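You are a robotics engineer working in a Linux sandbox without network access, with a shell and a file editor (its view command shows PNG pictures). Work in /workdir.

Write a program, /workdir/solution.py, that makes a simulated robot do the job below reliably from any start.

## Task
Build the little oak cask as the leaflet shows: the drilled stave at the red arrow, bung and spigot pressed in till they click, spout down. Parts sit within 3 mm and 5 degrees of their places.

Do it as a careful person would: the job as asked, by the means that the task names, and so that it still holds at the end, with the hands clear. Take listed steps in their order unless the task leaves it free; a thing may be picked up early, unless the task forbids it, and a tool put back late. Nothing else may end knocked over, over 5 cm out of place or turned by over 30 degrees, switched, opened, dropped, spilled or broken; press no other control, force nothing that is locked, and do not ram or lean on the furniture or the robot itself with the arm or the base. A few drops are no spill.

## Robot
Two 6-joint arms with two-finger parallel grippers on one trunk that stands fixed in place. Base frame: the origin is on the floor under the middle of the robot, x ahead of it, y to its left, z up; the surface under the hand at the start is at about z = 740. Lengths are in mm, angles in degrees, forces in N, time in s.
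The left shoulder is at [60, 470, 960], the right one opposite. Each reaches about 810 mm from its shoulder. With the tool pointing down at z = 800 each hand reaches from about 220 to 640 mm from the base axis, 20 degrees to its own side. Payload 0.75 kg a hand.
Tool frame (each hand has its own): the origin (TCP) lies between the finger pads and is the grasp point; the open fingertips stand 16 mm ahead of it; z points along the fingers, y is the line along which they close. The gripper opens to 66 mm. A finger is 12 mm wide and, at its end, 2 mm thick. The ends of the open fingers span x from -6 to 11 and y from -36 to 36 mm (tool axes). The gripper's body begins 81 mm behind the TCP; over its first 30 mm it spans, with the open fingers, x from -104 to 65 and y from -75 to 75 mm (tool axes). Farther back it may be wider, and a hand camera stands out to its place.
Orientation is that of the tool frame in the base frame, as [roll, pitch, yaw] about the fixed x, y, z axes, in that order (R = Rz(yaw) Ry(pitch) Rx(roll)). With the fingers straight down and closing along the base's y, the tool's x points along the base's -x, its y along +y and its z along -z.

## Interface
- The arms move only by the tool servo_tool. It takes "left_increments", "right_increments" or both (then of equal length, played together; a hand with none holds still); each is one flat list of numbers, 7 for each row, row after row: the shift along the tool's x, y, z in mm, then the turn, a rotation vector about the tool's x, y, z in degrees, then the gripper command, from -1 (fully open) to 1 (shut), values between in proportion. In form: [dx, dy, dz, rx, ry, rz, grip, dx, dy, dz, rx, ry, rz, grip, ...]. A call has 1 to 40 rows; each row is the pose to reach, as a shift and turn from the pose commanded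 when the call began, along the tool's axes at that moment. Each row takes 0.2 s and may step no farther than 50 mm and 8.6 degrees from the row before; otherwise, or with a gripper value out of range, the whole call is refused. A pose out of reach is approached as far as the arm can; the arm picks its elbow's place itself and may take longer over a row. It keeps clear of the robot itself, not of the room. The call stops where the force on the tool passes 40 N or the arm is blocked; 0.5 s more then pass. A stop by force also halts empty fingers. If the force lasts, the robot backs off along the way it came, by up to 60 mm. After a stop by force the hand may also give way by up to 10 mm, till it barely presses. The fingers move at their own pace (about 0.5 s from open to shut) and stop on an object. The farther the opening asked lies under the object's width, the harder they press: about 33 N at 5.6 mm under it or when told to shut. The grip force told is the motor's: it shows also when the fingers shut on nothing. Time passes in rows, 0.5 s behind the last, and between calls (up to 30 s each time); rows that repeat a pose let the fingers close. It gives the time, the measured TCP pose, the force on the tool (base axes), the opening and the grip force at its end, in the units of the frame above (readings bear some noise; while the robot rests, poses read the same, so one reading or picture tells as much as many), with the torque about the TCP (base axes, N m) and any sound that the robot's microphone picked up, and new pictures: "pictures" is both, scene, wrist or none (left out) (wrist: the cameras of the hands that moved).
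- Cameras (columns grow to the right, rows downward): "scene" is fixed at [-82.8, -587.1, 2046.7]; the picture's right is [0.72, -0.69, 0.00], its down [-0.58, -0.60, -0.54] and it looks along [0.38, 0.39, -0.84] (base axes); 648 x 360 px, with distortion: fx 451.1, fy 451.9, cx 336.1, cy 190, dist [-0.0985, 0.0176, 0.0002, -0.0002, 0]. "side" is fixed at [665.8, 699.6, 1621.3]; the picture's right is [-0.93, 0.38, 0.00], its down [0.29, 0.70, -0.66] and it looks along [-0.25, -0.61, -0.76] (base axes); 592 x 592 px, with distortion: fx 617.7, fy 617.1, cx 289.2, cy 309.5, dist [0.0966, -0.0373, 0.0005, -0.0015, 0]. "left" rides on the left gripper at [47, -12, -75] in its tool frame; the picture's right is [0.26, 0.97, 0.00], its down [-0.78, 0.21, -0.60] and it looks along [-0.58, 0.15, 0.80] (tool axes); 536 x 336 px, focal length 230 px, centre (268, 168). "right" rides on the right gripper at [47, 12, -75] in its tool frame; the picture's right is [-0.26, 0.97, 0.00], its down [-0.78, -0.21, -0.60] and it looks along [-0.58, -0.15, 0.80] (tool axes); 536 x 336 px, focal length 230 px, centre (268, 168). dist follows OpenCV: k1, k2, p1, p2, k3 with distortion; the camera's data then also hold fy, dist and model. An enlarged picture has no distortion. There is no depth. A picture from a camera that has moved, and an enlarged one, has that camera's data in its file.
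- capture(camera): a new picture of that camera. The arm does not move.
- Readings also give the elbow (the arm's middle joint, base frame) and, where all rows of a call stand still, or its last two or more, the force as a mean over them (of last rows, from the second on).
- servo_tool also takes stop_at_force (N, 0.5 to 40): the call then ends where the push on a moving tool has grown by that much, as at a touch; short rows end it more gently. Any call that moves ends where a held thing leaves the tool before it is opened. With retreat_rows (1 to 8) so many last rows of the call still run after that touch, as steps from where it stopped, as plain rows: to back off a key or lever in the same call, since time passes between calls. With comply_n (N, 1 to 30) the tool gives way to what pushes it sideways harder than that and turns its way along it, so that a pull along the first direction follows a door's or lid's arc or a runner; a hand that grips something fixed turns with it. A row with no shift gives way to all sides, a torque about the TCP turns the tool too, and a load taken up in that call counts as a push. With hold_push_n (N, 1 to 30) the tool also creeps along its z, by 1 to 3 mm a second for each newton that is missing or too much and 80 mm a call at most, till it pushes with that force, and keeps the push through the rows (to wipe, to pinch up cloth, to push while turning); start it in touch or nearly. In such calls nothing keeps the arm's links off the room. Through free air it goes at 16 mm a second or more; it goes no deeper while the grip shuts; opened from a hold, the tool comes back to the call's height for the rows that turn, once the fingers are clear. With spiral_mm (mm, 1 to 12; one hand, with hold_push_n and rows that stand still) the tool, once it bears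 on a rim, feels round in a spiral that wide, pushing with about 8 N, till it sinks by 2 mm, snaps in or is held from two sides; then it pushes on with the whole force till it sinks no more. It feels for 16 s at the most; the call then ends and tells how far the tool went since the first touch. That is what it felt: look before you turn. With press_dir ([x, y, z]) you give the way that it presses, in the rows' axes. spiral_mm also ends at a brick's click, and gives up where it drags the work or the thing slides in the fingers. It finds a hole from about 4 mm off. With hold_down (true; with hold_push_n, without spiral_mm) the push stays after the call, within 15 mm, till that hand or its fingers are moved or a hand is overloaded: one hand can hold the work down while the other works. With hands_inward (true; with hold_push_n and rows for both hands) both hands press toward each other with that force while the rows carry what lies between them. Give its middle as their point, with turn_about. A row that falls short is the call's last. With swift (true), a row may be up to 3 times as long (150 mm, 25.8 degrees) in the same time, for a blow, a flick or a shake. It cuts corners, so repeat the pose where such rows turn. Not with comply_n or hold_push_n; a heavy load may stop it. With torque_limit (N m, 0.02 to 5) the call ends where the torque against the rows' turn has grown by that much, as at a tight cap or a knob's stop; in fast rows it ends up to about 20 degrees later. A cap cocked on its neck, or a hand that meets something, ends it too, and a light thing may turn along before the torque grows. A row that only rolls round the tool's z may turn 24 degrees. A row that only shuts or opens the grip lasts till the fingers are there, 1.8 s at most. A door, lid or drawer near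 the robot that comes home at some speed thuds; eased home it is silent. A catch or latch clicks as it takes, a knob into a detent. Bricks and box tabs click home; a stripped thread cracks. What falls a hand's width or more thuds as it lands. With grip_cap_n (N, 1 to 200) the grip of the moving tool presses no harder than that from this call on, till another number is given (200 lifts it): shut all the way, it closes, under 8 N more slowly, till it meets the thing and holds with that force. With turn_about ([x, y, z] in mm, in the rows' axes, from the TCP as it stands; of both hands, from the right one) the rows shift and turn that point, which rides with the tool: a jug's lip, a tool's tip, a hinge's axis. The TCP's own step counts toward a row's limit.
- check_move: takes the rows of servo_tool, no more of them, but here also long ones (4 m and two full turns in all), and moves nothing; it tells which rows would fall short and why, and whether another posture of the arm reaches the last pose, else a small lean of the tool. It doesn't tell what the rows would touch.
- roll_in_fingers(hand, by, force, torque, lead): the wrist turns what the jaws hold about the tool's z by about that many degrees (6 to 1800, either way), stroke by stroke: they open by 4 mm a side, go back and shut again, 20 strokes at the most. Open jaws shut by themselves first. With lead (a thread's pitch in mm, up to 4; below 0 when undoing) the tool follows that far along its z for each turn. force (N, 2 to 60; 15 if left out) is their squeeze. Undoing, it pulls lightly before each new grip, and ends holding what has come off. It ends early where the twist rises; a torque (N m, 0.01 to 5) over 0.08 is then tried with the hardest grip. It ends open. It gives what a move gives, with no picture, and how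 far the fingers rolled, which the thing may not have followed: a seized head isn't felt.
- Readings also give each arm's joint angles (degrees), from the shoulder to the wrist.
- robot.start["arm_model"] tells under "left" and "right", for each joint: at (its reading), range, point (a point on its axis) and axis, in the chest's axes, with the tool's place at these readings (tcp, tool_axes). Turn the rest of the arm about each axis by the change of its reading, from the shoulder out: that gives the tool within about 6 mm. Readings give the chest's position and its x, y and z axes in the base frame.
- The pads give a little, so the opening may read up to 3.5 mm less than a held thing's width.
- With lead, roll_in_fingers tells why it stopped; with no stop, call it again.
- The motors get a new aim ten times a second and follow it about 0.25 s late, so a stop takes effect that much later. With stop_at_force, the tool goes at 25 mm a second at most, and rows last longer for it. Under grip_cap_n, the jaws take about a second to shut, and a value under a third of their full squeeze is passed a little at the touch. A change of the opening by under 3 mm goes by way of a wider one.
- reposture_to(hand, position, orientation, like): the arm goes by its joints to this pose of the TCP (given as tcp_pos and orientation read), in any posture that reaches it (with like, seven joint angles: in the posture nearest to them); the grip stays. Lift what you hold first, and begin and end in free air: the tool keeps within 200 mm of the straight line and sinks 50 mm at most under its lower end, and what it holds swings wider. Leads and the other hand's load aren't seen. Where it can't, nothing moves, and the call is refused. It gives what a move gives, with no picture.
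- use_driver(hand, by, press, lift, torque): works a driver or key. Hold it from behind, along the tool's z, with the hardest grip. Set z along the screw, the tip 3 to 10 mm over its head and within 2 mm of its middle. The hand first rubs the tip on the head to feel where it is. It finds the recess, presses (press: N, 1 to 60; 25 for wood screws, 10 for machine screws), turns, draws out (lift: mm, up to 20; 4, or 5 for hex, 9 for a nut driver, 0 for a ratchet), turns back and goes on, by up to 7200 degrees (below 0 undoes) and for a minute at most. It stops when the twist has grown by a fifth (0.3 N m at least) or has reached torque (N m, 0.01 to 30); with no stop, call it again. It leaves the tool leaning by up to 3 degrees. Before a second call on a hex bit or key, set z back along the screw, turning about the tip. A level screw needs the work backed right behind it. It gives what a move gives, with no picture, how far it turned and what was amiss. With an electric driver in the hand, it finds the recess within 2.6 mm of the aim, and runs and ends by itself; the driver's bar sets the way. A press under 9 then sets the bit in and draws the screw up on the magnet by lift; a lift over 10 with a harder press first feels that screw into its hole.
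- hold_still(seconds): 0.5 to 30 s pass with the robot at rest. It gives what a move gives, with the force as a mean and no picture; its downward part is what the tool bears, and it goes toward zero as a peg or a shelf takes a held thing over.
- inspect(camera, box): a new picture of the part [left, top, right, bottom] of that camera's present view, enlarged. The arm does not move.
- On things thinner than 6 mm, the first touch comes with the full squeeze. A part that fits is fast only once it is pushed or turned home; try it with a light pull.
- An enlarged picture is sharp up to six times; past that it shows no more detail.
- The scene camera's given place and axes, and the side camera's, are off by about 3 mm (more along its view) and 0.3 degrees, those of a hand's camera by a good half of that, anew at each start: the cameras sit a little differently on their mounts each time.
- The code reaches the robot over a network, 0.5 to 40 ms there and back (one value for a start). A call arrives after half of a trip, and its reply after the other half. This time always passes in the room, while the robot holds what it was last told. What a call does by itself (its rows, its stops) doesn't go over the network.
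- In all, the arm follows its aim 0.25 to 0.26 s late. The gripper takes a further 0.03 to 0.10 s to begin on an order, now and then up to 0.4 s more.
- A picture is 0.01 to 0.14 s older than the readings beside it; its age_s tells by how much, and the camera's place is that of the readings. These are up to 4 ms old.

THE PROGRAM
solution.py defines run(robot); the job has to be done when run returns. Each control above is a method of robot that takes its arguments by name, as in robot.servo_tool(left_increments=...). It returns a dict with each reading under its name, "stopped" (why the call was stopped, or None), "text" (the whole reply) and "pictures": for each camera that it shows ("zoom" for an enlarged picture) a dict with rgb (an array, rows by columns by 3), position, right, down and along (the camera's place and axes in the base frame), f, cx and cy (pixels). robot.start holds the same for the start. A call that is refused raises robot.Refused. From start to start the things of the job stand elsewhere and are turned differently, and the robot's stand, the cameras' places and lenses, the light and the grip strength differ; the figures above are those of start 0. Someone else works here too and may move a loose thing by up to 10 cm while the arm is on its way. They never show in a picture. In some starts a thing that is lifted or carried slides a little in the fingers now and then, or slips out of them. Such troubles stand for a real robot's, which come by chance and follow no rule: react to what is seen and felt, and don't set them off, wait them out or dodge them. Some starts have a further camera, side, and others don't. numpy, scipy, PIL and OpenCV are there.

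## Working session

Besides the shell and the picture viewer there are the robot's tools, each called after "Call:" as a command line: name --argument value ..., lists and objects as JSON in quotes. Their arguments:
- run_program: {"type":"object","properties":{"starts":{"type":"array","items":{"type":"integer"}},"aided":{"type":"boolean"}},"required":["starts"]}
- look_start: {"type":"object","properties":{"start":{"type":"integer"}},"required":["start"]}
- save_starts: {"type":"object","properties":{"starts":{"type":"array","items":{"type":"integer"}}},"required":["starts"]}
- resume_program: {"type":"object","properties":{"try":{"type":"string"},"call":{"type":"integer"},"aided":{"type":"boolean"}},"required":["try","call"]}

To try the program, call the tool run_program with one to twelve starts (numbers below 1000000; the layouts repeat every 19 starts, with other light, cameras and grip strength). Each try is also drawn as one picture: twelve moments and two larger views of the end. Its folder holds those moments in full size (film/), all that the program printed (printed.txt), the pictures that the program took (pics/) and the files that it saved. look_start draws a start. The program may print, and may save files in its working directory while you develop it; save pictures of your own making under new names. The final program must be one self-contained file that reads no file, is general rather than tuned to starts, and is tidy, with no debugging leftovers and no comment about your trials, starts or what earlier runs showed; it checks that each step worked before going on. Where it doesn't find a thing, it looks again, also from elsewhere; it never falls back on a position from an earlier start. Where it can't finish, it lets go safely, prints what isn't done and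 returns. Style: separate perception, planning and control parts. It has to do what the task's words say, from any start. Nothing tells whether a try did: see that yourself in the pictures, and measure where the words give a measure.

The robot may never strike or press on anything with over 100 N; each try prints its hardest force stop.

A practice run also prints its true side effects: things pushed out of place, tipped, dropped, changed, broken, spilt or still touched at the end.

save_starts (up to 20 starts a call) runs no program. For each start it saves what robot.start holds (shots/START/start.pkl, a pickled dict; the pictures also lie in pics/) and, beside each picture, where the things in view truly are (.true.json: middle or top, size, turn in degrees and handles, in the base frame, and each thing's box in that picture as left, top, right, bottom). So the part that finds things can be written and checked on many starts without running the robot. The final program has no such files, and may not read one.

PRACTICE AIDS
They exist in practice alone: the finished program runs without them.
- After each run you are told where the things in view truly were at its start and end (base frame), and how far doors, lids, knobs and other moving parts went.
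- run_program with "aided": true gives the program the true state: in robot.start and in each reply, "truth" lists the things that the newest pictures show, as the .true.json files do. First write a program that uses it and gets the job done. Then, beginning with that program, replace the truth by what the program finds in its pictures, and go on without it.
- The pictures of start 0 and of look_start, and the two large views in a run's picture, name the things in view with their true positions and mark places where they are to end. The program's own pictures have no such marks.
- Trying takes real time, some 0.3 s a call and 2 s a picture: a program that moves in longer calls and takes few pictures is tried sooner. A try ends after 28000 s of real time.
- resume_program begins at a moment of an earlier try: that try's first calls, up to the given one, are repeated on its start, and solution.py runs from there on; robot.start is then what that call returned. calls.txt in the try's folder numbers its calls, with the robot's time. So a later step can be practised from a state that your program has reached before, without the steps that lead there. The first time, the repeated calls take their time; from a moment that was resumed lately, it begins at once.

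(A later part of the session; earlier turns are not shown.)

```bash
cd /workdir; cat dev/kin.py dev/base.py dev/kitparams.py
```

```text
import numpy as np
from scipy.spatial.transform import Rotation as Rot
def rpy(o): return Rot.from_euler('xyz',o,degrees=True).as_matrix()
def rv(v): return Rot.from_rotvec(np.asarray(v,float),degrees=True).as_matrix()
def rvof(R): return Rot.from_matrix(R).as_rotvec(degrees=True)
DOWN=np.diag([-1.,1,-1])
def Rz(a): return rv([0,0,a])
def Ry(a): return rv([0,a,0])
def Rx(a): return rv([a,0,0])
SH={'left':np.array([60,470,960.]),'right':np.array([60,-470,960.])}
SG={'left':-1,'right':1}
LU=np.hypot(59.55,300);AU=np.degrees(np.arctan2(59.55,300));LF=300;LT=199.8
W0=np.array([[0,0,1.],[0,1,0],[-1,0,0]])@np.diag([-1.,1,1])*1
W0=np.array([[0,0,1.],[0,1,0],[-1,0,0]])
def fk(h,q):
    s=SG[h]
    R1=Rz(s*q[0]);R2=R1@Ry(q[1]);e=SH[h]+R2@[59.55,0,300]
    R3=R2@Ry(q[2]-90);w=e+R3@[LF,0,0]
    R=R3@Rx(s*q[3])@Ry(q[4])@Rx(s*q[5])@W0
    return w+LT*R[:,2],R,e,w
LO=np.array([-175,-104,2,-175,-105,-175.]);HI=np.array([175,70,178,175,126,175.])
def ik(h,p,R):
    s=SG[h];d=p-LT*R[:,2]-SH[h];D=np.linalg.norm(d)
    if D>LU+LF-1:return []
    az=np.degrees(np.arctan2(d[1],d[0]));el=np.degrees(np.arctan2(np.hypot(d[0],d[1]),d[2]))
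    a=np.degrees(np.arccos((LU**2+D*D-LF**2)/(2*LU*D)));b=np.degrees(np.arccos((LU**2+LF**2-D*D)/(2*LU*LF)))
    q1=el-a-AU;q2=180-b+AU
    M=(Rz(az)@Ry(q1+q2-90)).T@R@W0.T
    out=[]
    for f in(1,-1):
        q4=f*np.degrees(np.arccos(np.clip(M[0,0],-1,1)))
        q3=np.degrees(np.arctan2(f*M[1,0],-f*M[2,0]));q5=np.degrees(np.arctan2(f*M[0,1],f*M[0,2]))
        q=np.array([s*az,q1,q2,s*q3,q4,s*q5])
        if (q>=LO).all() and (q<=HI).all():out.append(q)
    return out
if __name__=='__main__':
    import pickle
    for s in [0,13,16]:
        d=pickle.load(open(f'shots/{s}/start.pkl','rb'))
        for h in SH:
            q=np.delete(d[h+'_joint angles'],2);p,R,e,w=fk(h,q)
            print(h,(p-d[h+'_tcp_pos']).round(1),rvof(R@rpy(d[h+'_orientation']).T).round(1),(e-d[h+'_elbow']).round(1),q,ik(h,np.array(d[h+'_tcp_pos']),rpy(d[h+'_orientation'])))
    print(fk('right',[52.1, 29.8, 53.2, -19.1, 82.7, 52.2])[0],Rot.from_matrix(fk('right',[52.1, 29.8, 53.2, -19.1, 82.7, 52.2])[1]).as_euler('xyz',degrees=True))
import cv2, pickle, time
def proj(c,P):
    d=np.asarray(P,float)-c['position']; z=d@c['along']
    x=(d@c['right'])/z;y=(d@c['down'])/z
    if 'dist' in c:
        k=c['dist'];r2=x*x+y*y;g=1+k[0]*r2+k[1]*r2*r2
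        x,y=x*g+2*k[2]*x*y+k[3]*(r2+2*x*x),y*g+k[2]*(r2+2*y*y)+2*k[3]*x*y
    return np.stack([c['cx']+c['f']*x, c['cy']+c.get('fy',c['f'])*y],-1)
SHOTS={}
def sv(n,r,c='zoom'):
    cv2.imwrite(n+'.png', r['pictures'][c]['rgb'][:,:,::-1]); SHOTS[n]=r['pictures'][c]
    pickle.dump(r['pictures'][c],open(n+'.pkl','wb'))
class Arm:
    def __init__(s,robot,h):
        s.r=robot;s.h=h;s.last=robot.start;s.p,s.R=s.meas();s.g=-1;s.q=np.delete(s.last[h+'_joint angles'],2)
    def meas(s): return np.array(s.last[s.h+'_tcp_pos']),rpy(s.last[s.h+'_orientation'])
    def rows(s,poses,**kw):
        rows=[[*(s.R.T@(p-s.p)),*rvof(s.R.T@R),s.g] for p,R in poses]
        s.last=s.r.servo_tool(**{s.h+'_increments':[float(x) for r in rows for x in r]},**kw)
        s.p,s.R=p,R=poses[-1]
        m,M=s.meas();s.q=np.delete(s.last[s.h+'_joint angles'],2)
        print(s.h[0],'cmd',p.round(1),'err',(m-p).round(1),rvof(M@R.T).round(1),'F',s.last[s.h+'_force'],'w',s.last[s.h+'_gripper_width'],s.last['stopped'] or '')
        return s.last
    def go(s,p=None,R=None,g=None,step=40,astep=8,hold=0,**kw):
        p=s.p if p is None else np.array(p,float);R=s.R if R is None else R
        assert ik(s.h,p,R),('no ik',p)
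        if g is not None:s.g=g
        d=p-s.p;w=rvof(s.R.T@R)
        n=max(1,int(np.ceil(max(np.linalg.norm(d)/step,np.linalg.norm(w)/astep))))
        return s.rows([(s.p+d*min(k,n)/n,s.R@rv(w*min(k,n)/n)) for k in range(1,n+1+hold)],**kw)
def camof(a):
    p,R=a.meas(); s=1 if a.h=='left' else -1
    return dict(position=p+R@[47,-12*s,-75],right=R@[.26*s,.97,0],down=R@[-.78,.21*s,-.6],along=R@[-.58,.15*s,.8],f=230,cx=268,cy=168)
def zoomc(robot,name,c,P,mm,n,W=536,H=336):
    u=proj(c,P);z=(np.asarray(P)-c['position'])@c['along'];h=c['f']*mm/z/2;w=h*W/H
    box=[int(max(0,u[0]-w)),int(max(0,u[1]-h)),int(min(W,u[0]+w)),int(min(H,u[1]+h))]
    try: r=robot.inspect(camera=name,box=box);sv(n,r);return r
    except robot.Refused as e: print(n,'refused',box,e)
def zoom(a,P,mm,n): return zoomc(a.r,a.h,camof(a),P,mm,n)
def zoomf(robot,name,P,mm,n):
    c=robot.start['pictures'][name];return zoomc(robot,name,c,P,mm,n,c['rgb'].shape[1],c['rgb'].shape[0])
def jgo(a,p,R,g=None,hold=0,**kw):
    # joint-interpolated move
    sols=ik(a.h,np.array(p,float),R); assert sols,('no ik',p)
    q0=min(ik(a.h,a.p,a.R),key=lambda q:np.abs(q-a.q).max());q1=min(sols,key=lambda q:np.abs(q-q0).max())
    if g is not None:a.g=g
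    for n in range(1,40):
        P=[fk(a.h,q0+(q1-q0)*k/n)[:2] for k in range(n+1)]
        if all(np.linalg.norm(P[k][0]-P[k+1][0])<40 and np.linalg.norm(rvof(P[k][1].T@P[k+1][1]))<8 for k in range(n)):break
    return a.rows(P[1:]+[P[-1]]*hold,**kw)
def aim(h,T,dist,az,el,roll):
    # tool pose whose camera sees T (a little above the finger tips) from dist
    s=1 if h=='left' else -1
    d=np.array([np.cos(np.radians(el))*np.cos(np.radians(az)),np.cos(np.radians(el))*np.sin(np.radians(az)),-np.sin(np.radians(el))])
    y=np.array([-np.sin(np.radians(az)),np.cos(np.radians(az)),0]);R=np.column_stack([np.cross(y,d),y,d])@Rz(roll)@Ry(22)
    C=np.array(T)-d*dist
    return C-R@[47,-12*s,-75],R
def keep(n,r,c):
    pickle.dump(dict(r['pictures'][c],read={k:v for k,v in r.items() if k!='pictures'}),open(n+'.pkl','wb'))
def stave_solids(p):
    # frame: origin at the middle of the shoulder over the tenon, x outward, z up
    r0=p['rs'];xi=p['xi'];out=[]
    zs=[0,p['z1'],p['z2'],p['z3'],p['z4']]
    for k in range(4):
        R=p['r%d'%k];a=p['ha']
        sec=[(xi,-p['wi']),(xi,p['wi'])]+[(R*np.cos(np.radians(t))-r0,R*np.sin(np.radians(t))) for t in np.linspace(-a,a,7)]
        out.append(np.array([(x,y,z) for z in zs[k:k+2] for x,y in sec]))
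    out.append(box(-p['tx'],p['tx'],-p['ty'],p['ty'],-p['tl'],0))
    return out
SP=dict(rs=52.5,xi=-6,wi=14.5,ha=17,r0=63,r1=60.5,r2=58,r3=55.5,z1=18,z2=73,z3=123,z4=150,tx=4,ty=9,tl=14)
def base_shape(p):
    marks=[(apply(turn(36*k*Z),rectangle(p['sx'],p['sy'],0)+p['rs']*X),Z) for k in range(10)]
    marks+=[(circle(p['rh'],0,16),Z),(np.array([[-p['a0'],0,0],[-p['a1'],p['aw'],0],[-p['a1'],-p['aw'],0]]),Z)]
    return Shape([lathe([(p['R'],0),(p['R'],-p['h'])],20,9),box(-p['w'],p['w'],-p['w'],p['w'],-p['H'],-p['h'])],marks)
BP=dict(sx=5,sy=10,rs=52.5,rh=10,a0=63,a1=70.5,aw=8,R=72.3,h=18,w=80,H=38)
def rack_shape(p):
    return Shape([box(-p['kw'],p['kw'],-p['kl'],p['kl'],-p['kh'],0)],[(rectangle(p['kx'],p['ky'],0)+p['kp']*k*Y,Z) for k in range(-2,3)])
BP.update(kw=18,kl=132,kh=18,kx=5,ky=10.3,kp=54)
def kit_shape(p):
    marks=[(apply(turn(36*k*Z),rectangle(p['sx'],p['sy'],0)+p['rs']*X-p['sd']*Z),Z) for k in range(0)]
    marks=[(apply(turn(36*k*Z),rectangle(p['sx'],p['sy'],0)+p['rs']*X),Z) for k in range(10)]
    marks+=[(circle(p['rh'],0,16),Z),(np.array([[-p['a0'],0,0],[-p['a1'],p['aw'],0],[-p['a1'],-p['aw'],0]]),Z)]
    m=-p['H']
    so=[lathe([(p['R'],0),(p['R'],-p['h'])],20,9),box(-p['w'],p['w'],-p['w'],p['w'],m,-p['h'])]
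    for x in(p['k1'],p['k1']+105):
        so.append(box(x-p['kw'],x+p['kw'],p['k0']-p['kl'],p['k0']+p['kl'],m,m+p['kh']))
        marks+=[(rectangle(p['kx'],p['ky'],m+p['kh'])+(p['k0']+54*k)*Y+x*X,Z) for k in range(-2,3)]
    so.append(box(p['hx']-p['hw'],p['hx']+p['hw'],p['hy']-p['hl'],p['hy']+p['hl'],m,m+p['hh']))
    marks+=[(circle(p['hr'],m+p['hh'],16)+[p['hx'],p['hy']-28,0],Z)]
    so.append(box(p['bx']-p['bl'],p['bx']+p['bl'],p['by']-p['bw'],p['by']+p['bw'],m,m+p['bh']))
    so.append(box(p['m0'],p['m1'],p['m2'],p['m3'],m-10,m))
    return Shape(so,marks,4)
KP=dict(BP,sd=0,sx=3.9,sy=9.5,rs=53,rh=9.65,a0=63,a1=72,aw=10,R=72.8,h=20,w=80.5,H=37,kh=17,kx=4,k1=-71.5,k0=247,kl=132,hx=-161.5,hy=218,hw=20,hl=50,hh=21,hr=9,bx=-149,by=5,bl=12,bw=10,bh=20,m0=-196,m1=106,m2=-435,m3=416)
KP.update(sx=3.9,sy=9.4,rs=52.6,rh=9.6,R=72.1,h=20,w=80,H=39.5,kw=18,kl=135,kh=18,kx=4,ky=9.6,k1=-70,k0=244,hx=-160,hy=215,hh=22,hr=9,bx=-147.2,by=2.7,bw=9,bh=20,m0=-200,m1=108,m2=-432,m3=410)
def mount(h):
    s=1 if h=='left' else -1
    R=rot([-31.15,-23.98,72.46]) if h=='left' else rot([-25.68,-33.38,100.81])
    return pose([47,-12*s,-75],R)
def finger_shape(p,w):
    so=[];marks=[]
    for s in(1,-1):
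        f=lambda pts:np.array([(x,s*(w/2+y),z) for x,y,z in pts],float)
        zt=p['zt'];zb=-40
        ia=[(p['xa'],0,zt),(p['xb'],0,zt),(p['xd'],0,zb),(p['xc'],0,zb)]
        oa=[(p['xa'],p['t0'],zt),(p['xb'],p['t0'],zt),(p['xd'],p['t1'],zb),(p['xc'],p['t1'],zb)]
        so.append(f(ia+oa))
        marks.append((f([(p['hx'],0,p['hz']),(p['h1'],0,zb),(p['h0'],0,zb)]),-s*Y))
    sh=Shape(so,marks,1.5);k=sh.points[:,2]>-36
    for a in('points','tangents','normal1','normal2','rounded'):setattr(sh,a,getattr(sh,a)[k])
    return sh
FP=dict(zt=18,xa=1,xb=11,xc=-8,xd=26,t0=2,t1=17,hx=7.5,hz=-4,h1=19,h0=1)
def stave_shape(p): return Shape(stave_solids(p),[],3)
def lid_shape(p): return Shape([lathe([(p['lp'],-p['ld']),(p['lp'],0)],32),lathe([(p['lr'],0),(p['lr'],p['lt'])],40),lathe([(p['br'],p['lt']),(p['br'],p['bt'])],24)],[(circle(p['lh'],p['bt'],16),Z)])
def hoop_shape(ro,ri,h):
    so=[np.array([r*heading(15*(k+j))+z*Z for r in(ri+.5,ro-.1) for j in(0,1) for z in(0,h)]) for k in range(24)]
    n=unit(circle(1,0,60,3))
    return Shape(so,[(circle(ro,h,60),Z),(circle(ri,h,60),Z),(circle(ro,0,60),n),(circle(ri,0,60),-n)],6,plain=True)
def bung_shape(p): return Shape([lathe([(p['pr0'],-p['pl']),(p['pr'],0)],20),lathe([(p['cr'],0),(p['cr'],p['ch']-2),(p['cr']-2,p['ch'])],24)],[],2)
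def spigot_shape(p):
    along=lambda prof:apply(turn(90*Y),lathe(prof,16))
    return Shape([box(-p['sl'],0,-p['sw'],p['sw'],-p['sh'],p['sh']),along([(p['gr'],0),(p['gr'],p['g1']),(p['g0'],p['g2'])]),
      box(p['h0'],p['h1'],-p['hw'],p['hw'],p['hz0'],p['hz1']),lathe([(p['or'],-p['sh']),(p['or'],p['oz'])],16)+p['ox']*X],[],2)
OP=dict(SP,lp=43,ld=12,lr=55,lt=6,br=19,bt=20,lh=9,pr0=8,pr=8.5,pl=15,cr=13.5,ch=14,sl=42,sw=7,sh=9,gr=5.5,g1=8,g0=4,g2=14,h0=-35,h1=-7,hw=3,hz0=13,hz1=21,ox=-35,oz=-22,i0=63,i1=61,s0=60.5,s1=58.5,b0=58,b1=56)
OP['or']=4
```

```bash
cd /workdir; cat dev/meas.py; cat dev/kin0.py | head -60; cat solution.py | head -80
```

```text
# multi-view edge fit with shape parameters (development only)
import pickle,sys
exec(open('/workdir/src/a_geom.py').read())
class V:
    def __init__(s,n,sig=(3,3)):
        c=pickle.load(open(n+'.pkl','rb')) if isinstance(n,str) else n;s.c=c;s.n=n;s.rgb=c['rgb']
        s.f,s.cx,s.cy=c['f'],c['cx'],c['cy']
        R=np.column_stack([c['right'],c['down'],c['along']]);u,_,vt=np.linalg.svd(R);s.pose=pose(c['position'],u@vt)
        L=cv2.GaussianBlur(np.log(s.rgb.astype(np.float32)+25),(0,0),0.9)
        s.gx=cv2.Scharr(L,-1,1,0)/32;s.gy=cv2.Scharr(L,-1,0,1)/32
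    def project(s,P,T=None):
        q=apply(inv(s.pose if T is None else T),P);return q[...,:2]/q[...,2:]*s.f+[s.cx-.5,s.cy-.5]
def draw(v,bodies,sc=2,col=(0,255,0),im=None):
    if im is None: im=cv2.resize(v.rgb[:,:,::-1],None,fx=sc,fy=sc,interpolation=cv2.INTER_CUBIC)
    eye=v.pose[:3,3]
    for b in bodies:
        i=b.shape.facing(apply(inv(b.pose),eye));P=apply(b.pose,b.shape.points[i])
        h=np.zeros(len(P),bool)
        for o in bodies:h|=o.hides(eye,P,-0.15)
        h|=apply(inv(v.pose),P)[:,2]<5
        for u in (v.project(P[~h])+.5)*sc-.5:
            if np.abs(u).max()<5000:cv2.circle(im,(int(round(u[0]*16)),int(round(u[1]*16))),12,col,-1,cv2.LINE_AA,4)
    return im
def peaks(v,uv,nrm,r):
    off=np.arange(-r,r+.01,0.75,dtype=np.float32)
    m=(uv[:,None,:]+nrm[:,None,:]*off[None,:,None]).astype(np.float32)
    gx=cv2.remap(v.gx,m[...,0],m[...,1],cv2.INTER_LINEAR);gy=cv2.remap(v.gy,m[...,0],m[...,1],cv2.INTER_LINEAR)
    nx,ny=nrm[:,0,None,None],nrm[:,1,None,None]
    a=((gx*nx+gy*ny)**2).sum(-1);b=((gy*nx-gx*ny)**2).sum(-1);g=np.sqrt(a)
    pk=(g[:,1:-1]>g[:,:-2])&(g[:,1:-1]>=g[:,2:])
    sub=.5*(g[:,:-2]-g[:,2:])/np.minimum(g[:,:-2]-2*g[:,1:-1]+g[:,2:],-1e-9)
    w=(a/(a+6*b+0.03**2))[:,1:-1]**2*pk
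    d=off[1:-1]+.75*np.clip(sub,-.5,.5)
    k=np.argsort(-w,1)[:,:min(8,w.shape[1])]
    return np.take_along_axis(d,k,1),np.take_along_axis(w,k,1)
def vis(v,b,bodies):
    eye=v.pose[:3,3];i=b.shape.facing(apply(inv(b.pose),eye));P=apply(b.pose,b.shape.points[i])
    q=apply(inv(v.pose),P);u=v.project(P);H,W=v.rgb.shape[:2]
    ok=(q[:,2]>20)&(u[:,0]>3)&(u[:,0]<W-4)&(u[:,1]>3)&(u[:,1]<H-4);i=i[ok];P=P[ok];u=u[ok]
    h=np.zeros(len(P),bool)
    for o in bodies:h|=o.hides(eye,P,-0.15)
    if hasattr(v,'mask'):h|=v.mask[u[:,1].round().astype(int),u[:,0].round().astype(int)]
    return i[~h]
def lin(v,b,i):
    P=apply(b.pose,b.shape.points[i]);T=b.shape.tangents[i]@b.pose[:3,:3].T
    u=v.project(P);t=unit(v.project(P+.1*T)-u);n=np.c_[-t[:,1],t[:,0]]
    q=apply(inv(v.pose),P);g=np.c_[n,-(n*q[:,:2]).sum(1)/q[:,2]]*(v.f/q[:,2:])@v.pose[:3,:3].T
    return P,u,n,g
def em(J,D,W,H0,g0,s0,s1=0.8,steps=10):
    th=np.zeros(J.shape[1])
    for s in np.geomspace(s0,s1,steps):
        e=D-(J@th)[:,None];w=W*np.exp(-.5*(e/s)**2);tot=w.sum(1);w/= (tot+0.15)[:,None]
        a=w.sum(1)/s**2/3;y=(w*D).sum(1)/s**2/3
        th=np.linalg.solve((J.T*a)@J+H0,J.T@y+g0)
    e=D-(J@th)[:,None]
    return th,(W*np.exp(-.5*(e/1.0)**2)).max(1)
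def fitcam(v,bodies,radii=(12,5,3)):
    for r in radii:
        Js,Ds,Ws=[],[],[]
        for b in bodies:
            i=vis(v,b,bodies)
            if not len(i):continue
            P,u,n,g=lin(v,b,i);D,W=peaks(v,u,n,r)
            Js.append(-np.c_[g,np.radians(np.cross(P-v.pose[:3,3],g))]);Ds.append(D);Ws.append(W)
        if not Js:return 0
        th,sc=em(np.vstack(Js),np.vstack(Ds),np.vstack(Ws),np.diag([1/8**2]*3+[1/2**2]*3),0,r/2)
        v.pose=nudged(v.pose,th)
    return sc.mean()
def coarse(v,bodies,R=40):
    # image shift search
    U,N=[],[]
    for b in bodies:
        i=vis(v,b,bodies)
        if len(i):P,u,n,g=lin(v,b,i);U.append(u);N.append(n)
    U=np.vstack(U);N=np.vstack(N);k=np.round(np.arctan2(N[:,1],N[:,0])/np.pi*8).astype(int)%8
    S=np.zeros((2*R+1,2*R+1))
    for j in range(8):
        nx,ny=np.cos(j*np.pi/8),np.sin(j*np.pi/8)
        a=((v.gx*nx+v.gy*ny)**2).sum(-1);b=((v.gy*nx-v.gx*ny)**2).sum(-1)
        m=np.pad(cv2.GaussianBlur((a/(a+6*b+.05**2)).astype(np.float32),(0,0),1.5),R+1)
        for x,y in U[k==j].round().astype(int):S+=m[y+1:y+2*R+2,x+1:x+2*R+2]
    y,x=np.unravel_index(S.argmax(),S.shape);c=v.project(bodies[0].pose[:3,3])
    ray=lambda u:v.pose[:3,:3]@unit(np.r_[(u-[v.cx,v.cy])/v.f,1])
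    v.pose=nudged(v.pose,np.r_[0,0,0,np.degrees(np.cross(ray(c+[x-R,y-R]),ray(c)))])
def bundle(views,make,par,free,poses,prior_cam,iters=4,r=3,pprior=3.,fixed=()):
    # make(par)->list of shapes (same topology); poses list; cameras free with priors (pose0, sig)
    for it in range(iters):
        sh=make(par);bodies=[Body('',s,p) for s,p in zip(sh,poses)]
        dP=[]
        for k in free:
            s2=make(dict(par,**{k:par[k]+0.02}));row=[]
            for a,b in zip(sh,s2):
                from scipy.spatial import cKDTree
                dd,j=cKDTree(np.c_[b.points,np.abs(b.tangents)*2]).query(np.c_[a.points,np.abs(a.tangents)*2])
                d=b.points[j]-a.points;d-=a.tangents*(d*a.tangents).sum(1)[:,None];d[norm(d)>0.1]=0;row.append(d/0.02)
            dP.append(row)
        nv,nb,nf=len(views),len(bodies),len(free);n=6*nv+6*nb+nf
        Js,Ds,Ws=[],[],[]
        for a,v in enumerate(views):
            for c,b in enumerate(bodies):
                i=vis(v,b,bodies)
                if not len(i):continue
                P,u,nn,g=lin(v,b,i);D,W=peaks(v,u,nn,r);J=np.zeros((len(i),n))
                J[:,6*a:6*a+6]=-np.c_[g,np.radians(np.cross(P-v.pose[:3,3],g))]
                J[:,6*nv+6*c:6*nv+6*c+6]=np.c_[g,np.radians(np.cross(P-b.pose[:3,3],g))]
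                for f in range(nf):J[:,6*nv+6*nb+f]=((dP[f][c][i]@b.pose[:3,:3].T)*g).sum(1)
                Js.append(J);Ds.append(D);Ws.append(W)
        H=np.zeros(n);g0=np.zeros(n)
        for a,v in enumerate(views):
            p0,sg=prior_cam[a];H[6*a:6*a+6]=1/np.repeat(sg,3)**2;g0[6*a:6*a+6]=H[6*a:6*a+6]*twist_between(v.pose,p0)
        H[6*nv:6*nv+6*nb]=1/5**2;H[6*nv+6*nb:]=1/pprior**2
        for c,dofs in fixed:H[6*nv+6*c+np.array(dofs)]=1e6
        th,sc=em(np.vstack(Js),np.vstack(Ds),np.vstack(Ws),np.diag(H),g0,r/2,0.7,6)
        for a,v in enumerate(views):v.pose=nudged(v.pose,th[6*a:6*a+6])
        for c in range(nb):poses[c]=nudged(poses[c],th[6*nv+6*c:6*nv+6*c+6])
        for f,k in enumerate(free):par[k]+=th[6*nv+6*nb+f]
        print(it,round(sc.mean(),3),{k:round(float(par[k]),2) for k in free})
    return [Body('',s,p) for s,p in zip(make(par),poses)]
def darkmask(v):
    m=(cv2.GaussianBlur(v.rgb,(0,0),2).max(-1)<48).astype(np.uint8);m=cv2.morphologyEx(m,cv2.MORPH_OPEN,np.ones((9,9)))
    return cv2.dilate(m,np.ones((9,9)))>0
import numpy as np
from scipy.spatial.transform import Rotation as Rot
def rpy(o): return Rot.from_euler('xyz',o,degrees=True).as_matrix()
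def rv(v): return Rot.from_rotvec(np.asarray(v,float),degrees=True).as_matrix()
def rvof(R): return Rot.from_matrix(R).as_rotvec(degrees=True)
DOWN=np.diag([-1.,1,-1])
def Rz(a): return rv([0,0,a])
def Ry(a): return rv([0,a,0])
def Rx(a): return rv([a,0,0])
SH={'left':np.array([60,470,960.]),'right':np.array([60,-470,960.])}
SG={'left':-1,'right':1}
LU=np.hypot(59.55,300);AU=np.degrees(np.arctan2(59.55,300));LF=300;LT=199.8
W0=np.array([[0,0,1.],[0,1,0],[-1,0,0]])@np.diag([-1.,1,1])*1
W0=np.array([[0,0,1.],[0,1,0],[-1,0,0]])
def fk(h,q):
    s=SG[h]
    R1=Rz(s*q[0]);R2=R1@Ry(q[1]);e=SH[h]+R2@[59.55,0,300]
    R3=R2@Ry(q[2]-90);w=e+R3@[LF,0,0]
    R=R3@Rx(s*q[3])@Ry(q[4])@Rx(s*q[5])@W0
    return w+LT*R[:,2],R,e,w
LO=np.array([-175,-104,2,-175,-105,-175.]);HI=np.array([175,70,178,175,126,175.])
def ik(h,p,R):
    s=SG[h];d=p-LT*R[:,2]-SH[h];D=np.linalg.norm(d)
    if D>LU+LF-1:return []
    az=np.degrees(np.arctan2(d[1],d[0]));el=np.degrees(np.arctan2(np.hypot(d[0],d[1]),d[2]))
    a=np.degrees(np.arccos((LU**2+D*D-LF**2)/(2*LU*D)));b=np.degrees(np.arccos((LU**2+LF**2-D*D)/(2*LU*LF)))
    q1=el-a-AU;q2=180-b+AU
    M=(Rz(az)@Ry(q1+q2-90)).T@R@W0.T
    out=[]
    for f in(1,-1):
        q4=f*np.degrees(np.arccos(np.clip(M[0,0],-1,1)))
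        q3=np.degrees(np.arctan2(f*M[1,0],-f*M[2,0]));q5=np.degrees(np.arctan2(f*M[0,1],f*M[0,2]))
        q=np.array([s*az,q1,q2,s*q3,q4,s*q5])
        if (q>=LO).all() and (q<=HI).all():out.append(q)
    return out
import numpy as np
from scipy.spatial.transform import Rotation as Rot
def rpy(o): return Rot.from_euler('xyz',o,degrees=True).as_matrix()
def rv(v): return Rot.from_rotvec(np.asarray(v,float),degrees=True).as_matrix()
def rvof(R): return Rot.from_matrix(R).as_rotvec(degrees=True)
DOWN=np.diag([-1.,1,-1])
def Rz(a): return rv([0,0,a])
def Ry(a): return rv([0,a,0])
def Rx(a): return rv([a,0,0])
SH={'left':np.array([60,470,960.]),'right':np.array([60,-470,960.])}
SG={'left':-1,'right':1}
LU=np.hypot(59.55,300);AU=np.degrees(np.arctan2(59.55,300));LF=300;LT=199.8
W0=np.array([[0,0,1.],[0,1,0],[-1,0,0]])@np.diag([-1.,1,1])*1
W0=np.array([[0,0,1.],[0,1,0],[-1,0,0]])
def fk(h,q):
    s=SG[h]
    R1=Rz(s*q[0]);R2=R1@Ry(q[1]);e=SH[h]+R2@[59.55,0,300]
    R3=R2@Ry(q[2]-90);w=e+R3@[LF,0,0]
    R=R3@Rx(s*q[3])@Ry(q[4])@Rx(s*q[5])@W0
    return w+LT*R[:,2],R,e,w
LO=np.array([-175,-104,2,-175,-105,-175.]);HI=np.array([175,70,178,175,126,175.])
def ik(h,p,R):
    s=SG[h];d=p-LT*R[:,2]-SH[h];D=np.linalg.norm(d)
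    if D>LU+LF-1:return []
    az=np.degrees(np.arctan2(d[1],d[0]));el=np.degrees(np.arctan2(np.hypot(d[0],d[1]),d[2]))
    a=np.degrees(np.arccos((LU**2+D*D-LF**2)/(2*LU*D)));b=np.degrees(np.arccos((LU**2+LF**2-D*D)/(2*LU*LF)))
    q1=el-a-AU;q2=180-b+AU
    M=(Rz(az)@Ry(q1+q2-90)).T@R@W0.T
    out=[]
    for f in(1,-1):
        q4=f*np.degrees(np.arccos(np.clip(M[0,0],-1,1)))
        q3=np.degrees(np.arctan2(f*M[1,0],-f*M[2,0]));q5=np.degrees(np.arctan2(f*M[0,1],f*M[0,2]))
        q=np.array([s*az,q1,q2,s*q3,q4,s*q5])
        if (q>=LO).all() and (q<=HI).all():out.append(q)
    return out
import cv2, pickle, time
def proj(c,P):
    d=np.asarray(P,float)-c['position']; z=d@c['along']
    x=(d@c['right'])/z;y=(d@c['down'])/z
    if 'dist' in c:
        k=c['dist'];r2=x*x+y*y;g=1+k[0]*r2+k[1]*r2*r2
        x,y=x*g+2*k[2]*x*y+k[3]*(r2+2*x*x),y*g+k[2]*(r2+2*y*y)+2*k[3]*x*y
    return np.stack([c['cx']+c['f']*x, c['cy']+c.get('fy',c['f'])*y],-1)
SHOTS={}
def sv(n,r,c='zoom'):
    cv2.imwrite(n+'.png', r['pictures'][c]['rgb'][:,:,::-1]); SHOTS[n]=r['pictures'][c]
    pickle.dump(r['pictures'][c],open(n+'.pkl','wb'))
class Arm:
    def __init__(s,robot,h):
        s.r=robot;s.h=h;s.last=robot.start;s.p,s.R=s.meas();s.g=-1;s.q=np.delete(s.last[h+'_joint angles'],2)
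    def meas(s): return np.array(s.last[s.h+'_tcp_pos']),rpy(s.last[s.h+'_orientation'])
    def rows(s,poses,**kw):
        rows=[[*(s.R.T@(p-s.p)),*rvof(s.R.T@R),s.g] for p,R in poses]
        s.last=s.r.servo_tool(**{s.h+'_increments':[float(x) for r in rows for x in r]},**kw)
        s.p,s.R=p,R=poses[-1]
        m,M=s.meas();s.q=np.delete(s.last[s.h+'_joint angles'],2)
        print(s.h[0],'cmd',p.round(1),'err',(m-p).round(1),rvof(M@R.T).round(1),'F',s.last[s.h+'_force'],'w',s.last[s.h+'_gripper_width'],s.last['stopped'] or '')
        return s.last
    def go(s,p=None,R=None,g=None,step=40,astep=8,hold=0,**kw):
        p=s.p if p is None else np.array(p,float);R=s.R if R is None else R
        assert ik(s.h,p,R),('no ik',p)
        if g is not None:s.g=g
        d=p-s.p;w=rvof(s.R.T@R)
        n=max(1,int(np.ceil(max(np.linalg.norm(d)/step,np.linalg.norm(w)/astep))))
        return s.rows([(s.p+d*min(k,n)/n,s.R@rv(w*min(k,n)/n)) for k in range(1,n+1+hold)],**kw)
def camof(a):
    p,R=a.meas(); s=1 if a.h=='left' else -1
    return dict(position=p+R@[47,-12*s,-75],right=R@[.26*s,.97,0],down=R@[-.78,.21*s,-.6],along=R@[-.58,.15*s,.8],f=230,cx=268,cy=168)
def zoomc(robot,name,c,P,mm,n,W=536,H=336):
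    u=proj(c,P);z=(np.asarray(P)-c['position'])@c['along'];h=c['f']*mm/z/2;w=h*W/H
    box=[int(max(0,u[0]-w)),int(max(0,u[1]-h)),int(min(W,u[0]+w)),int(min(H,u[1]+h))]
    try: r=robot.inspect(camera=name,box=box);sv(n,r);return r
    except robot.Refused as e: print(n,'refused',box,e)
def zoom(a,P,mm,n): return zoomc(a.r,a.h,camof(a),P,mm,n)
def zoomf(robot,name,P,mm,n):
    c=robot.start['pictures'][name];return zoomc(robot,name,c,P,mm,n,c['rgb'].shape[1],c['rgb'].shape[0])
def jgo(a,p,R,g=None,hold=0,**kw):
    # joint-interpolated move
    sols=ik(a.h,np.array(p,float),R); assert sols,('no ik',p)
    q0=min(ik(a.h,a.p,a.R),key=lambda q:np.abs(q-a.q).max());q1=min(sols,key=lambda q:np.abs(q-q0).max())
```

```bash
cd /workdir; ls start0/pics shots/3 shots/3/pics runs/006_start0 | head -150; cat dev/mont.py; python3 -c "
import json
d=json.load(open('shots/3/pics/000_scene.true.json'))
print(json.dumps(d)[:2500])"
```

```text
runs/006_start0:
b0.pkl
b0.png
b1.pkl
b1.png
b3.pkl
b3.png
b4.pkl
b4.png
b5.pkl
b5.png
b6.pkl
b6.png
b7.pkl
b7.png
b8.pkl
b8.png
b9.pkl
b9.png
c0.pkl
c0.png
c1.pkl
c1.png
c2.pkl
c2.png
c3.pkl
c3.png
c4.pkl
c4.png
c5.pkl
c5.png
calls.txt
film
film.png
pics
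printed.txt
s00.pkl
s00.png
s01.pkl
s01.png
s02.pkl
s02.png
s03.pkl
s03.png
s04.pkl
s04.png
s05.pkl
s05.png
s06.pkl
s06.png
s07.pkl
s07.png
s08.pkl
s08.png
s09.pkl
s09.png
s10.pkl
s10.png
s11.pkl
s11.png
s12.pkl
s12.png
s13.pkl
s13.png
s14.pkl
s14.png
s15.pkl
s15.png
s16.pkl
s16.png
s17.pkl
s17.png
s18.pkl
s18.png
solution.py

shots/3:
pics
start.pkl

shots/3/pics:
000_left.json
000_left.png
000_left.true.json
000_right.json
000_right.png
000_right.true.json
000_scene.json
000_scene.png
000_scene.true.json
000_side.json
000_side.png
000_side.true.json

start0/pics:
000_left.json
000_left.png
000_right.json
000_right.png
000_scene.json
000_scene.png
000_side.json
000_side.png
import sys,cv2,numpy as np
# usage: mont.py out ncols scale files...
out,nc,sc=sys.argv[1],int(sys.argv[2]),float(sys.argv[3])
ims=[cv2.imread(f) for f in sys.argv[4:]]
ims=[cv2.resize(i,None,fx=sc,fy=sc,interpolation=cv2.INTER_AREA if sc<1 else cv2.INTER_CUBIC) for i in ims]
h=max(i.shape[0] for i in ims);w=max(i.shape[1] for i in ims)
nr=(len(ims)+nc-1)//nc
M=np.zeros((nr*h,nc*w,3),np.uint8)
for k,(i,f) in enumerate(zip(ims,sys.argv[4:])):
    cv2.putText(i,f.split('/')[-1][:-4],(3,14),0,0.5,(255,255,0),1)
    M[k//nc*h:k//nc*h+i.shape[0],k%nc*w:k%nc*w+i.shape[1]]=i
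cv2.imwrite(out,M)
{"time_s": 0.0, "things": [{"name": "tap stave", "centre": [447.0, 120.0, 836.0], "size": [38.0, 164.0, 17.0], "yaw": -90.0, "tilt": 90, "foot_top_z": [754.0, 918.0], "box": [346, 184, 356, 233]}, {"name": "oak stave", "centre": [445.0, 21.0, 766.0], "size": [38.0, 17.0, 164.0], "yaw": -88.0, "tilt": 90, "foot_top_z": [746.0, 787.0], "box": [309, 194, 362, 219]}, {"name": "oak stave", "centre": [600.0, 325.0, 756.0], "size": [38.0, 17.0, 164.0], "yaw": 38.0, "tilt": 90, "foot_top_z": [746.0, 766.0], "box": [295, 294, 365, 337]}, {"name": "oak stave", "centre": [552.0, 228.0, 836.0], "size": [38.0, 17.0, 164.0], "yaw": -90.0, "tilt": 0, "foot_top_z": [754.0, 918.0], "box": [325, 227, 337, 278]}, {"name": "oak stave", "centre": [490.0, 257.0, 756.0], "size": [38.0, 17.0, 164.0], "yaw": -172.0, "tilt": 93, "foot_top_z": [743.0, 770.0], "box": [338, 259, 385, 304]}, {"name": "oak stave", "centre": [500.0, 198.0, 773.0], "size": [38.0, 17.0, 164.0], "yaw": -169.0, "tilt": 92, "foot_top_z": [759.0, 788.0], "box": [324, 233, 371, 281]}, {"name": "oak stave", "centre": [645.0, 87.0, 789.0], "size": [38.0, 17.0, 164.0], "yaw": 103.0, "tilt": 63, "foot_top_z": [744.0, 834.0], "box": [245, 230, 302, 246]}, {"name": "oak stave", "centre": [405.0, 393.0, 746.0], "size": [38.0, 17.0, 164.0], "yaw": 117.0, "tilt": 93, "foot_top_z": [733.0, 760.0], "box": [394, 282, 440, 340]}, {"name": "oak stave", "centre": [403.0, 349.0, 754.0], "size": [38.0, 17.0, 164.0], "yaw": 118.0, "tilt": 98, "foot_top_z": [729.0, 778.0], "box": [385, 265, 430, 323]}, {"name": "oak stave", "centre": [447.0, 174.0, 836.0], "size": [38.0, 17.0, 164.0], "yaw": -90.0, "tilt": 0, "foot_top_z": [754.0, 918.0], "box": [355, 198, 366, 248]}, {"name": "iron hoop", "centre": [548.0, -435.0, 760.0], "size":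 [126.0, 126.0, 20.0], "yaw": 79.0, "tilt": 0, "foot_top_z": [750.0, 770.0], "box": [242, 125, 276, 149]}, {"name": "steel hoop", "centre": [359.0, -235.0, 758.0], "size": [121.0, 121.0, 16.0], "yaw": 86.0, "tilt": 0, "foot_top_z": [750.0, 766.0], "box": [311, 142, 346, 165]}, {"name": "brass hoop", "centre": [340.0, -442.0, 756.0], "size": [116.0, 116.0, 16.0], "yaw": -22.0, "tilt": 8, "foot_top_z": [737.0, 776.0], "box": [296, 116, 326, 132]}, {"name": "charred stick", "centre": [358.0, 173.0, 813.0], "size": [17.0, 17.0, 120.0], "yaw": -90.0, "tilt": 0, "foot_top_z": [753.0, 873.0], "box": [386, 201, 396, 234]}, {"name": "cask lid", "centre": [554.0, -257.0, 766.0], "size": [110.0, 110.0, 32.0], "yaw"
```

View /workdir/start0/pics/000_side.png

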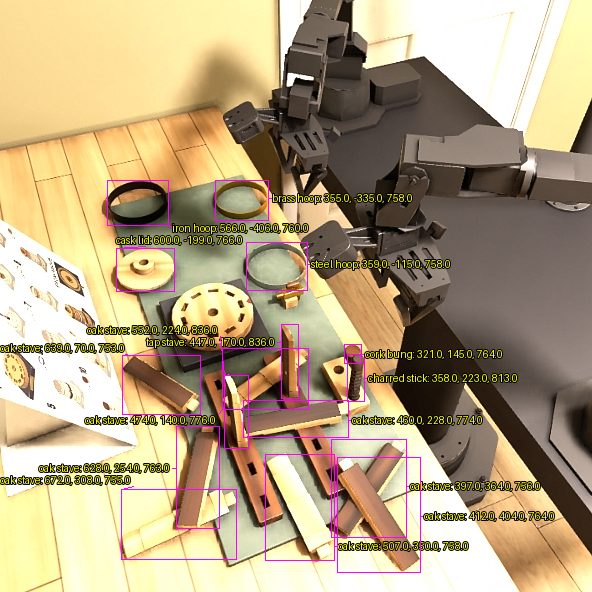

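```bash
cd /workdir; ls shots/*/pics/000_side.png | wc -l; python3 - <<'E'
import cv2,numpy as np,os,pickle
ims=[]
for s in range(19):
    d=pickle.load(open(f'shots/{s}/start.pkl','rb'))
    if 'side' in d['pictures']:
        im=d['pictures']['side']['rgb'][:,:,::-1].copy(); cv2.putText(im,str(s),(5,25),0,0.9,(255,0,0),2); ims.append(cv2.resize(im,(500,500),interpolation=cv2.INTER_AREA))
    print(s,list(d['pictures']))
while len(ims)%4: ims.append(ims[0]*0)
M=np.vstack([np.hstack(ims[i:i+4]) for i in range(0,len(ims),4)])
cv2.imwrite('tmp/sides.png',M);print(M.shape)
E
```

```text
19
0 ['scene', 'right', 'left', 'side']
1 ['scene', 'right', 'left', 'side']
2 ['scene', 'right', 'left', 'side']
3 ['scene', 'right', 'left', 'side']
4 ['scene', 'right', 'left', 'side']
5 ['scene', 'right', 'left', 'side']
6 ['scene', 'right', 'left', 'side']
7 ['scene', 'right', 'left', 'side']
8 ['scene', 'right', 'left', 'side']
9 ['scene', 'right', 'left', 'side']
10 ['scene', 'right', 'left', 'side']
11 ['scene', 'right', 'left', 'side']
12 ['scene', 'right', 'left', 'side']
13 ['scene', 'right', 'left', 'side']
14 ['scene', 'right', 'left', 'side']
15 ['scene', 'right', 'left', 'side']
16 ['scene', 'right', 'left', 'side']
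17 ['scene', 'right', 'left', 'side']
18 ['scene', 'right', 'left', 'side']
(2500, 2000, 3)
```

```bash
cd /workdir; python3 - <<'E'
import cv2,numpy as np,os,pickle
ims=[]
for s in [1,2,3,5,8,11]:
    d=pickle.load(open(f'shots/{s}/start.pkl','rb'))
    im=d['pictures']['side']['rgb'][:,:,::-1].copy(); cv2.putText(im,str(s),(5,25),0,0.9,(255,0,0),2); ims.append(cv2.resize(im,(592,592),interpolation=cv2.INTER_AREA))
M=np.vstack([np.hstack(ims[i:i+3]) for i in range(0,len(ims),3)])
cv2.imwrite('tmp/sides.png',M);print(M.shape)
E
```

```text
(1184, 1776, 3)
```

View /workdir/tmp/sides.png

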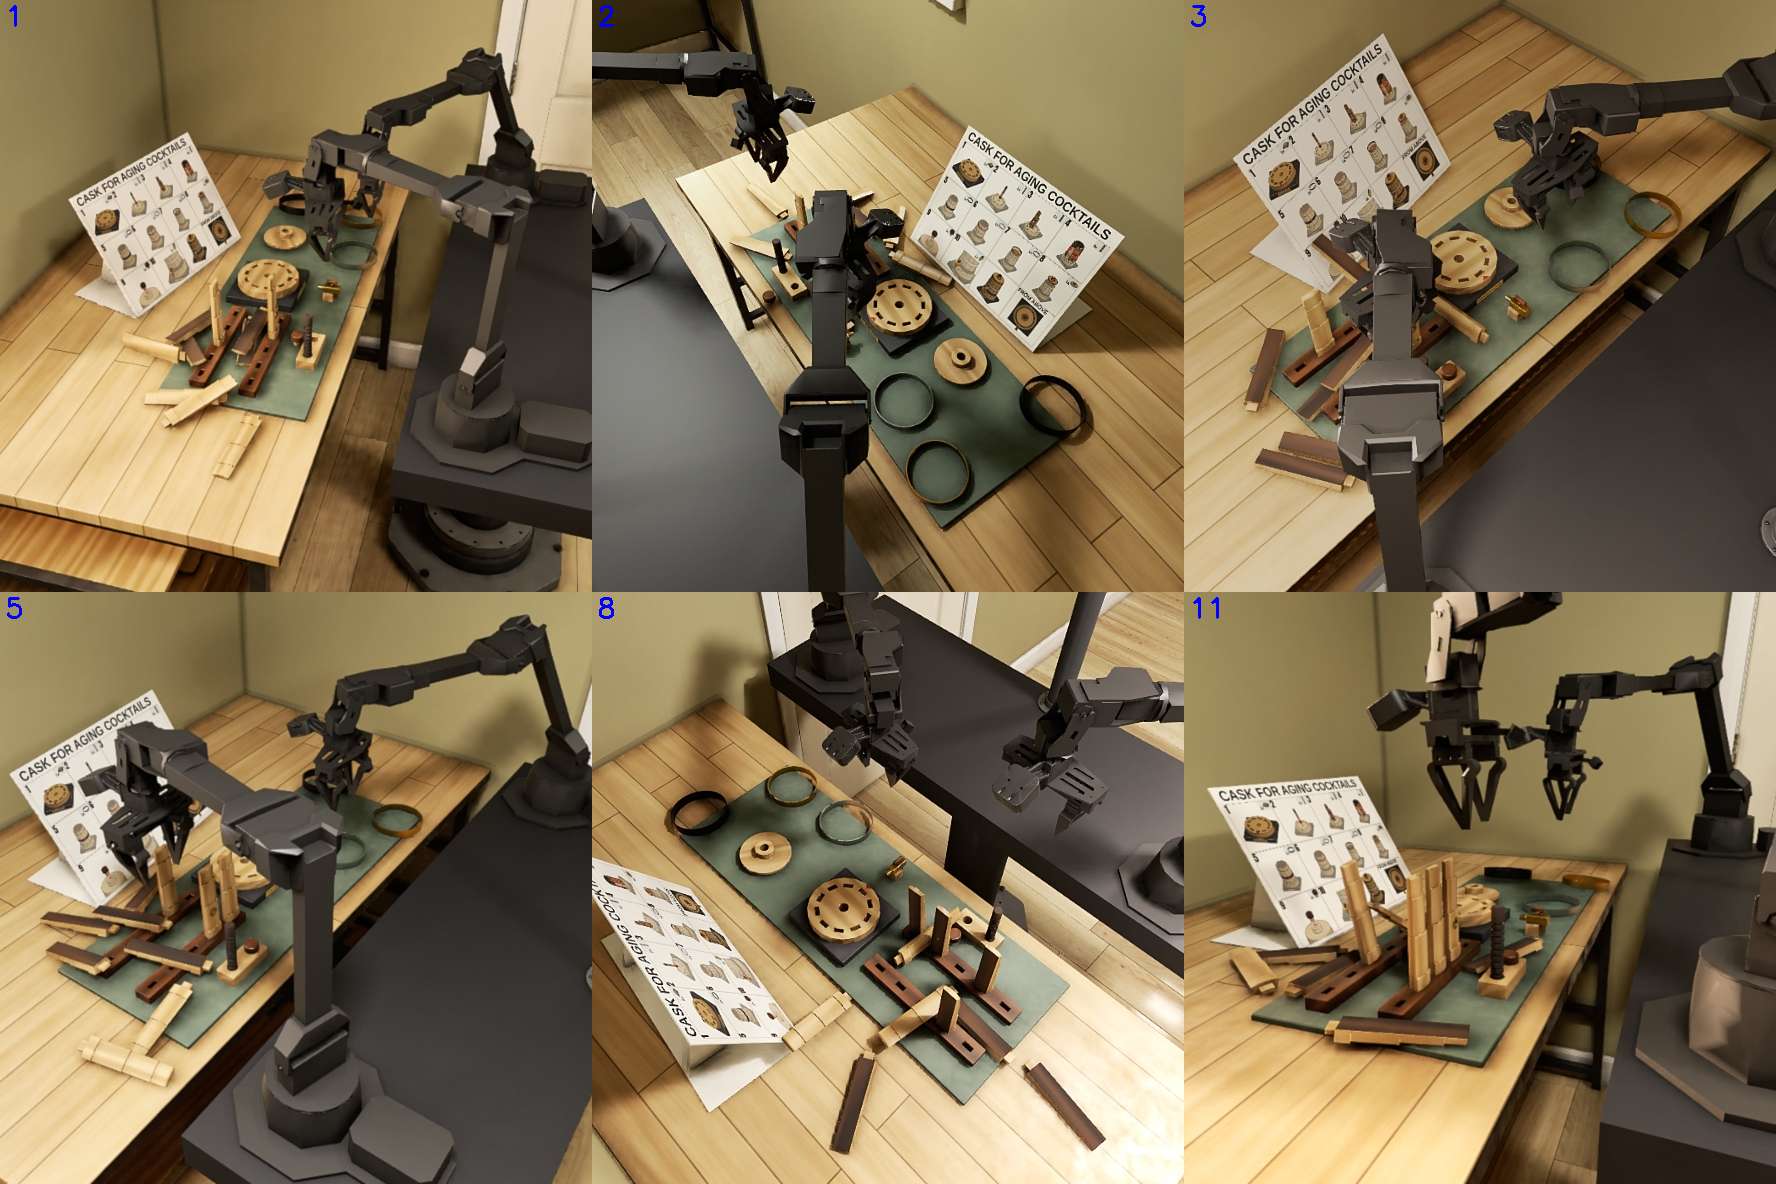

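```bash
cd /workdir; python3 - <<'E'
import pickle,numpy as np
d=pickle.load(open('shots/11/start.pkl','rb'))
print([k for k in d])
for c,p in d['pictures'].items(): print(c,{k:(v if k!='rgb' else v.shape) for k,v in p.items()})
for s in range(19):
    d=pickle.load(open(f'shots/{s}/start.pkl','rb'))
    print(s,[(c,np.round(p['position']).astype(int).tolist(),p['rgb'].shape[:2],round(p['f'])) for c,p in d['pictures'].items() if c in('scene','left')],d['left_tcp_pos'],d['right_tcp_pos'])
c=pickle.load(open('runs/006_start0/b3.pkl','rb'));print({k:(v if k!='rgb' else v.shape) for k,v in c.items()})
E
python3 dev/mont.py tmp/m.png 5 0.6 runs/006_start0/s0[0-9].png runs/006_start0/s1*.png
```

```text
['stopped', 'text', 'clock', 'left_tcp_pos', 'left_orientation', 'left_force', 'left_wrist_torque', 'left_gripper_width', 'left_finger_force', 'left_joint angles', 'left_elbow', 'right_tcp_pos', 'right_orientation', 'right_force', 'right_wrist_torque', 'right_gripper_width', 'right_finger_force', 'right_joint angles', 'right_elbow', 'chest position', 'chest axes', 'pictures', 'arm_model']
scene {'position': array([ 903.6,  685. , 1462.1]), 'right': array([-0.7976,  0.6032,  0.    ]), 'down': array([ 0.3888,  0.5141, -0.7646]), 'along': array([-0.4612, -0.6098, -0.6446]), 'f': 376.6, 'cx': 336.1, 'cy': 190.0, 'fy': 377.3, 'dist': array([-0.0985,  0.0176,  0.0002, -0.0002,  0.    ]), 'model': 'radial', 'age_s': 0.037, 'rgb': (360, 648, 3)}
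right {'position': array([ 299. ,  -48.6, 1044.2]), 'right': array([ 0.2475,  0.9687, -0.0226]), 'down': array([ 0.7867, -0.1872,  0.5883]), 'along': array([ 0.5656, -0.1633, -0.8083]), 'f': 230.0, 'cx': 268.0, 'cy': 168.0, 'age_s': 0.023, 'rgb': (336, 536, 3)}
left {'position': array([ 329.2,  313.6, 1076.4]), 'right': array([-0.2549,  0.9669,  0.0135]), 'down': array([0.7879, 0.1996, 0.5825]), 'along': array([ 0.5606,  0.1592, -0.8127]), 'f': 230.0, 'cx': 268.0, 'cy': 168.0, 'age_s': 0.028, 'rgb': (336, 536, 3)}
side {'position': array([ 145.7,  919. , 1074. ]), 'right': array([-0.9353, -0.3539,  0.    ]), 'down': array([-0.0984,  0.2602, -0.9605]), 'along': array([ 0.3399, -0.8984, -0.2782]), 'f': 540.3, 'cx': 289.2, 'cy': 309.5, 'fy': 539.8, 'dist': array([ 0.0966, -0.0373,  0.0005, -0.0015,  0.    ]), 'model': 'radial', 'age_s': 0.025, 'rgb': (592, 592, 3)}
0 [('scene', [-83, -587, 2047], (360, 648), 451), ('left', [311, 263, 1136], (336, 536), 230)] [355.8, 277.3, 1060.1] [345.4, -65.1, 1006.7]
1 [('scene', [254, 944, 1461], (360, 648), 362), ('left', [324, 290, 1140], (336, 536), 230)] [367.6, 303.0, 1064.1] [347.0, -53.0, 968.8]
2 [('scene', [874, -433, 1725], (360, 648), 316), ('left', [345, 312, 1099], (336, 536), 230)] [389.8, 326.1, 1022.7] [350.4, -30.4, 1013.6]
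3 [('scene', [764, 716, 1504], (360, 648), 366), ('left', [313, 203, 1080], (336, 536), 230)] [357.7, 215.2, 1003.9] [336.6, -102.9, 1022.7]
4 [('scene', [22, 1541, 1861], (360, 648), 469), ('left', [335, 288, 1101], (336, 536), 230)] [379.5, 303.0, 1025.3] [282.8, -55.8, 1047.8]
5 [('scene', [1026, 1037, 1698], (360, 648), 469), ('left', [357, 355, 1115], (336, 536), 230)] [401.6, 368.7, 1039.0] [346.1, -58.3, 968.7]
6 [('scene', [835, -394, 1745], (360, 648), 333), ('left', [280, 311, 1096], (336, 536), 230)] [327.4, 324.4, 1020.4] [350.0, -26.0, 968.4]
7 [('scene', [861, 525, 1575], (360, 648), 325), ('left', [261, 161, 1176], (336, 536), 230)] [308.5, 174.5, 1100.5] [338.0, -97.0, 1008.9]
8 [('scene', [35, -361, 1786], (360, 648), 356), ('left', [270, 261, 1174], (336, 536), 230)] [317.1, 273.6, 1097.5] [348.8, -41.7, 995.3]
9 [('scene', [151, 692, 2004], (360, 648), 452), ('left', [267, 153, 1135], (336, 536), 230)] [311.8, 167.8, 1059.0] [322.1, -144.8, 1045.9]
10 [('scene', [607, 595, 1671], (360, 648), 346), ('left', [290, 235, 1157], (336, 536), 230)] [335.5, 250.1, 1081.3] [337.1, -102.7, 970.0]
11 [('scene', [904, 685, 1462], (360, 648), 377), ('left', [329, 314, 1076], (336, 536), 230)] [373.8, 327.0, 1000.5] [345.4, -62.5, 968.4]
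12 [('scene', [-35, 405, 1738], (360, 648), 469), ('left', [400, 372, 1119], (336, 536), 230)] [446.3, 386.3, 1042.9] [349.5, -39.5, 1004.3]
13 [('scene', [68, 756, 1723], (360, 648), 306), ('left', [275, 711, 1058], (336, 536), 230)] [318.7, 722.1, 981.5] [372.2, -189.3, 1021.4]
14 [('scene', [159, 828, 1490], (360, 648), 379), ('left', [293, 230, 1154], (336, 536), 230)] [340.9, 243.3, 1078.8] [336.8, -104.3, 1008.8]
15 [('scene', [125, 784, 1434], (360, 648), 445), ('left', [376, 327, 1101], (336, 536), 230)] [422.0, 341.5, 1025.1] [349.1, -36.4, 968.2]
16 [('scene', [517, 975, 1677], (360, 648), 398), ('left', [217, 760, 1086], (336, 536), 230)] [263.8, 769.7, 1010.4] [347.0, -57.3, 1008.8]
17 [('scene', [691, 482, 1710], (360, 648), 322), ('left', [297, 229, 1172], (336, 536), 230)] [341.6, 242.0, 1095.8] [343.4, -76.3, 1028.5]
18 [('scene', [840, -449, 1696], (360, 648), 340), ('left', [314, 199, 1081], (336, 536), 230)] [360.8, 210.5, 1005.0] [345.4, -66.7, 968.9]
{'position': array([307.6,   2.1, 926.3]), 'right': array([ 0.244 ,  0.9684, -0.0509]), 'down': array([ 0.8698, -0.1953,  0.453 ]), 'along': array([ 0.4288, -0.1548, -0.89  ]), 'f': 230.0, 'cx': 268.0, 'cy': 168.0, 'age_s': 0.109, 'rgb': (336, 536, 3)}
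```

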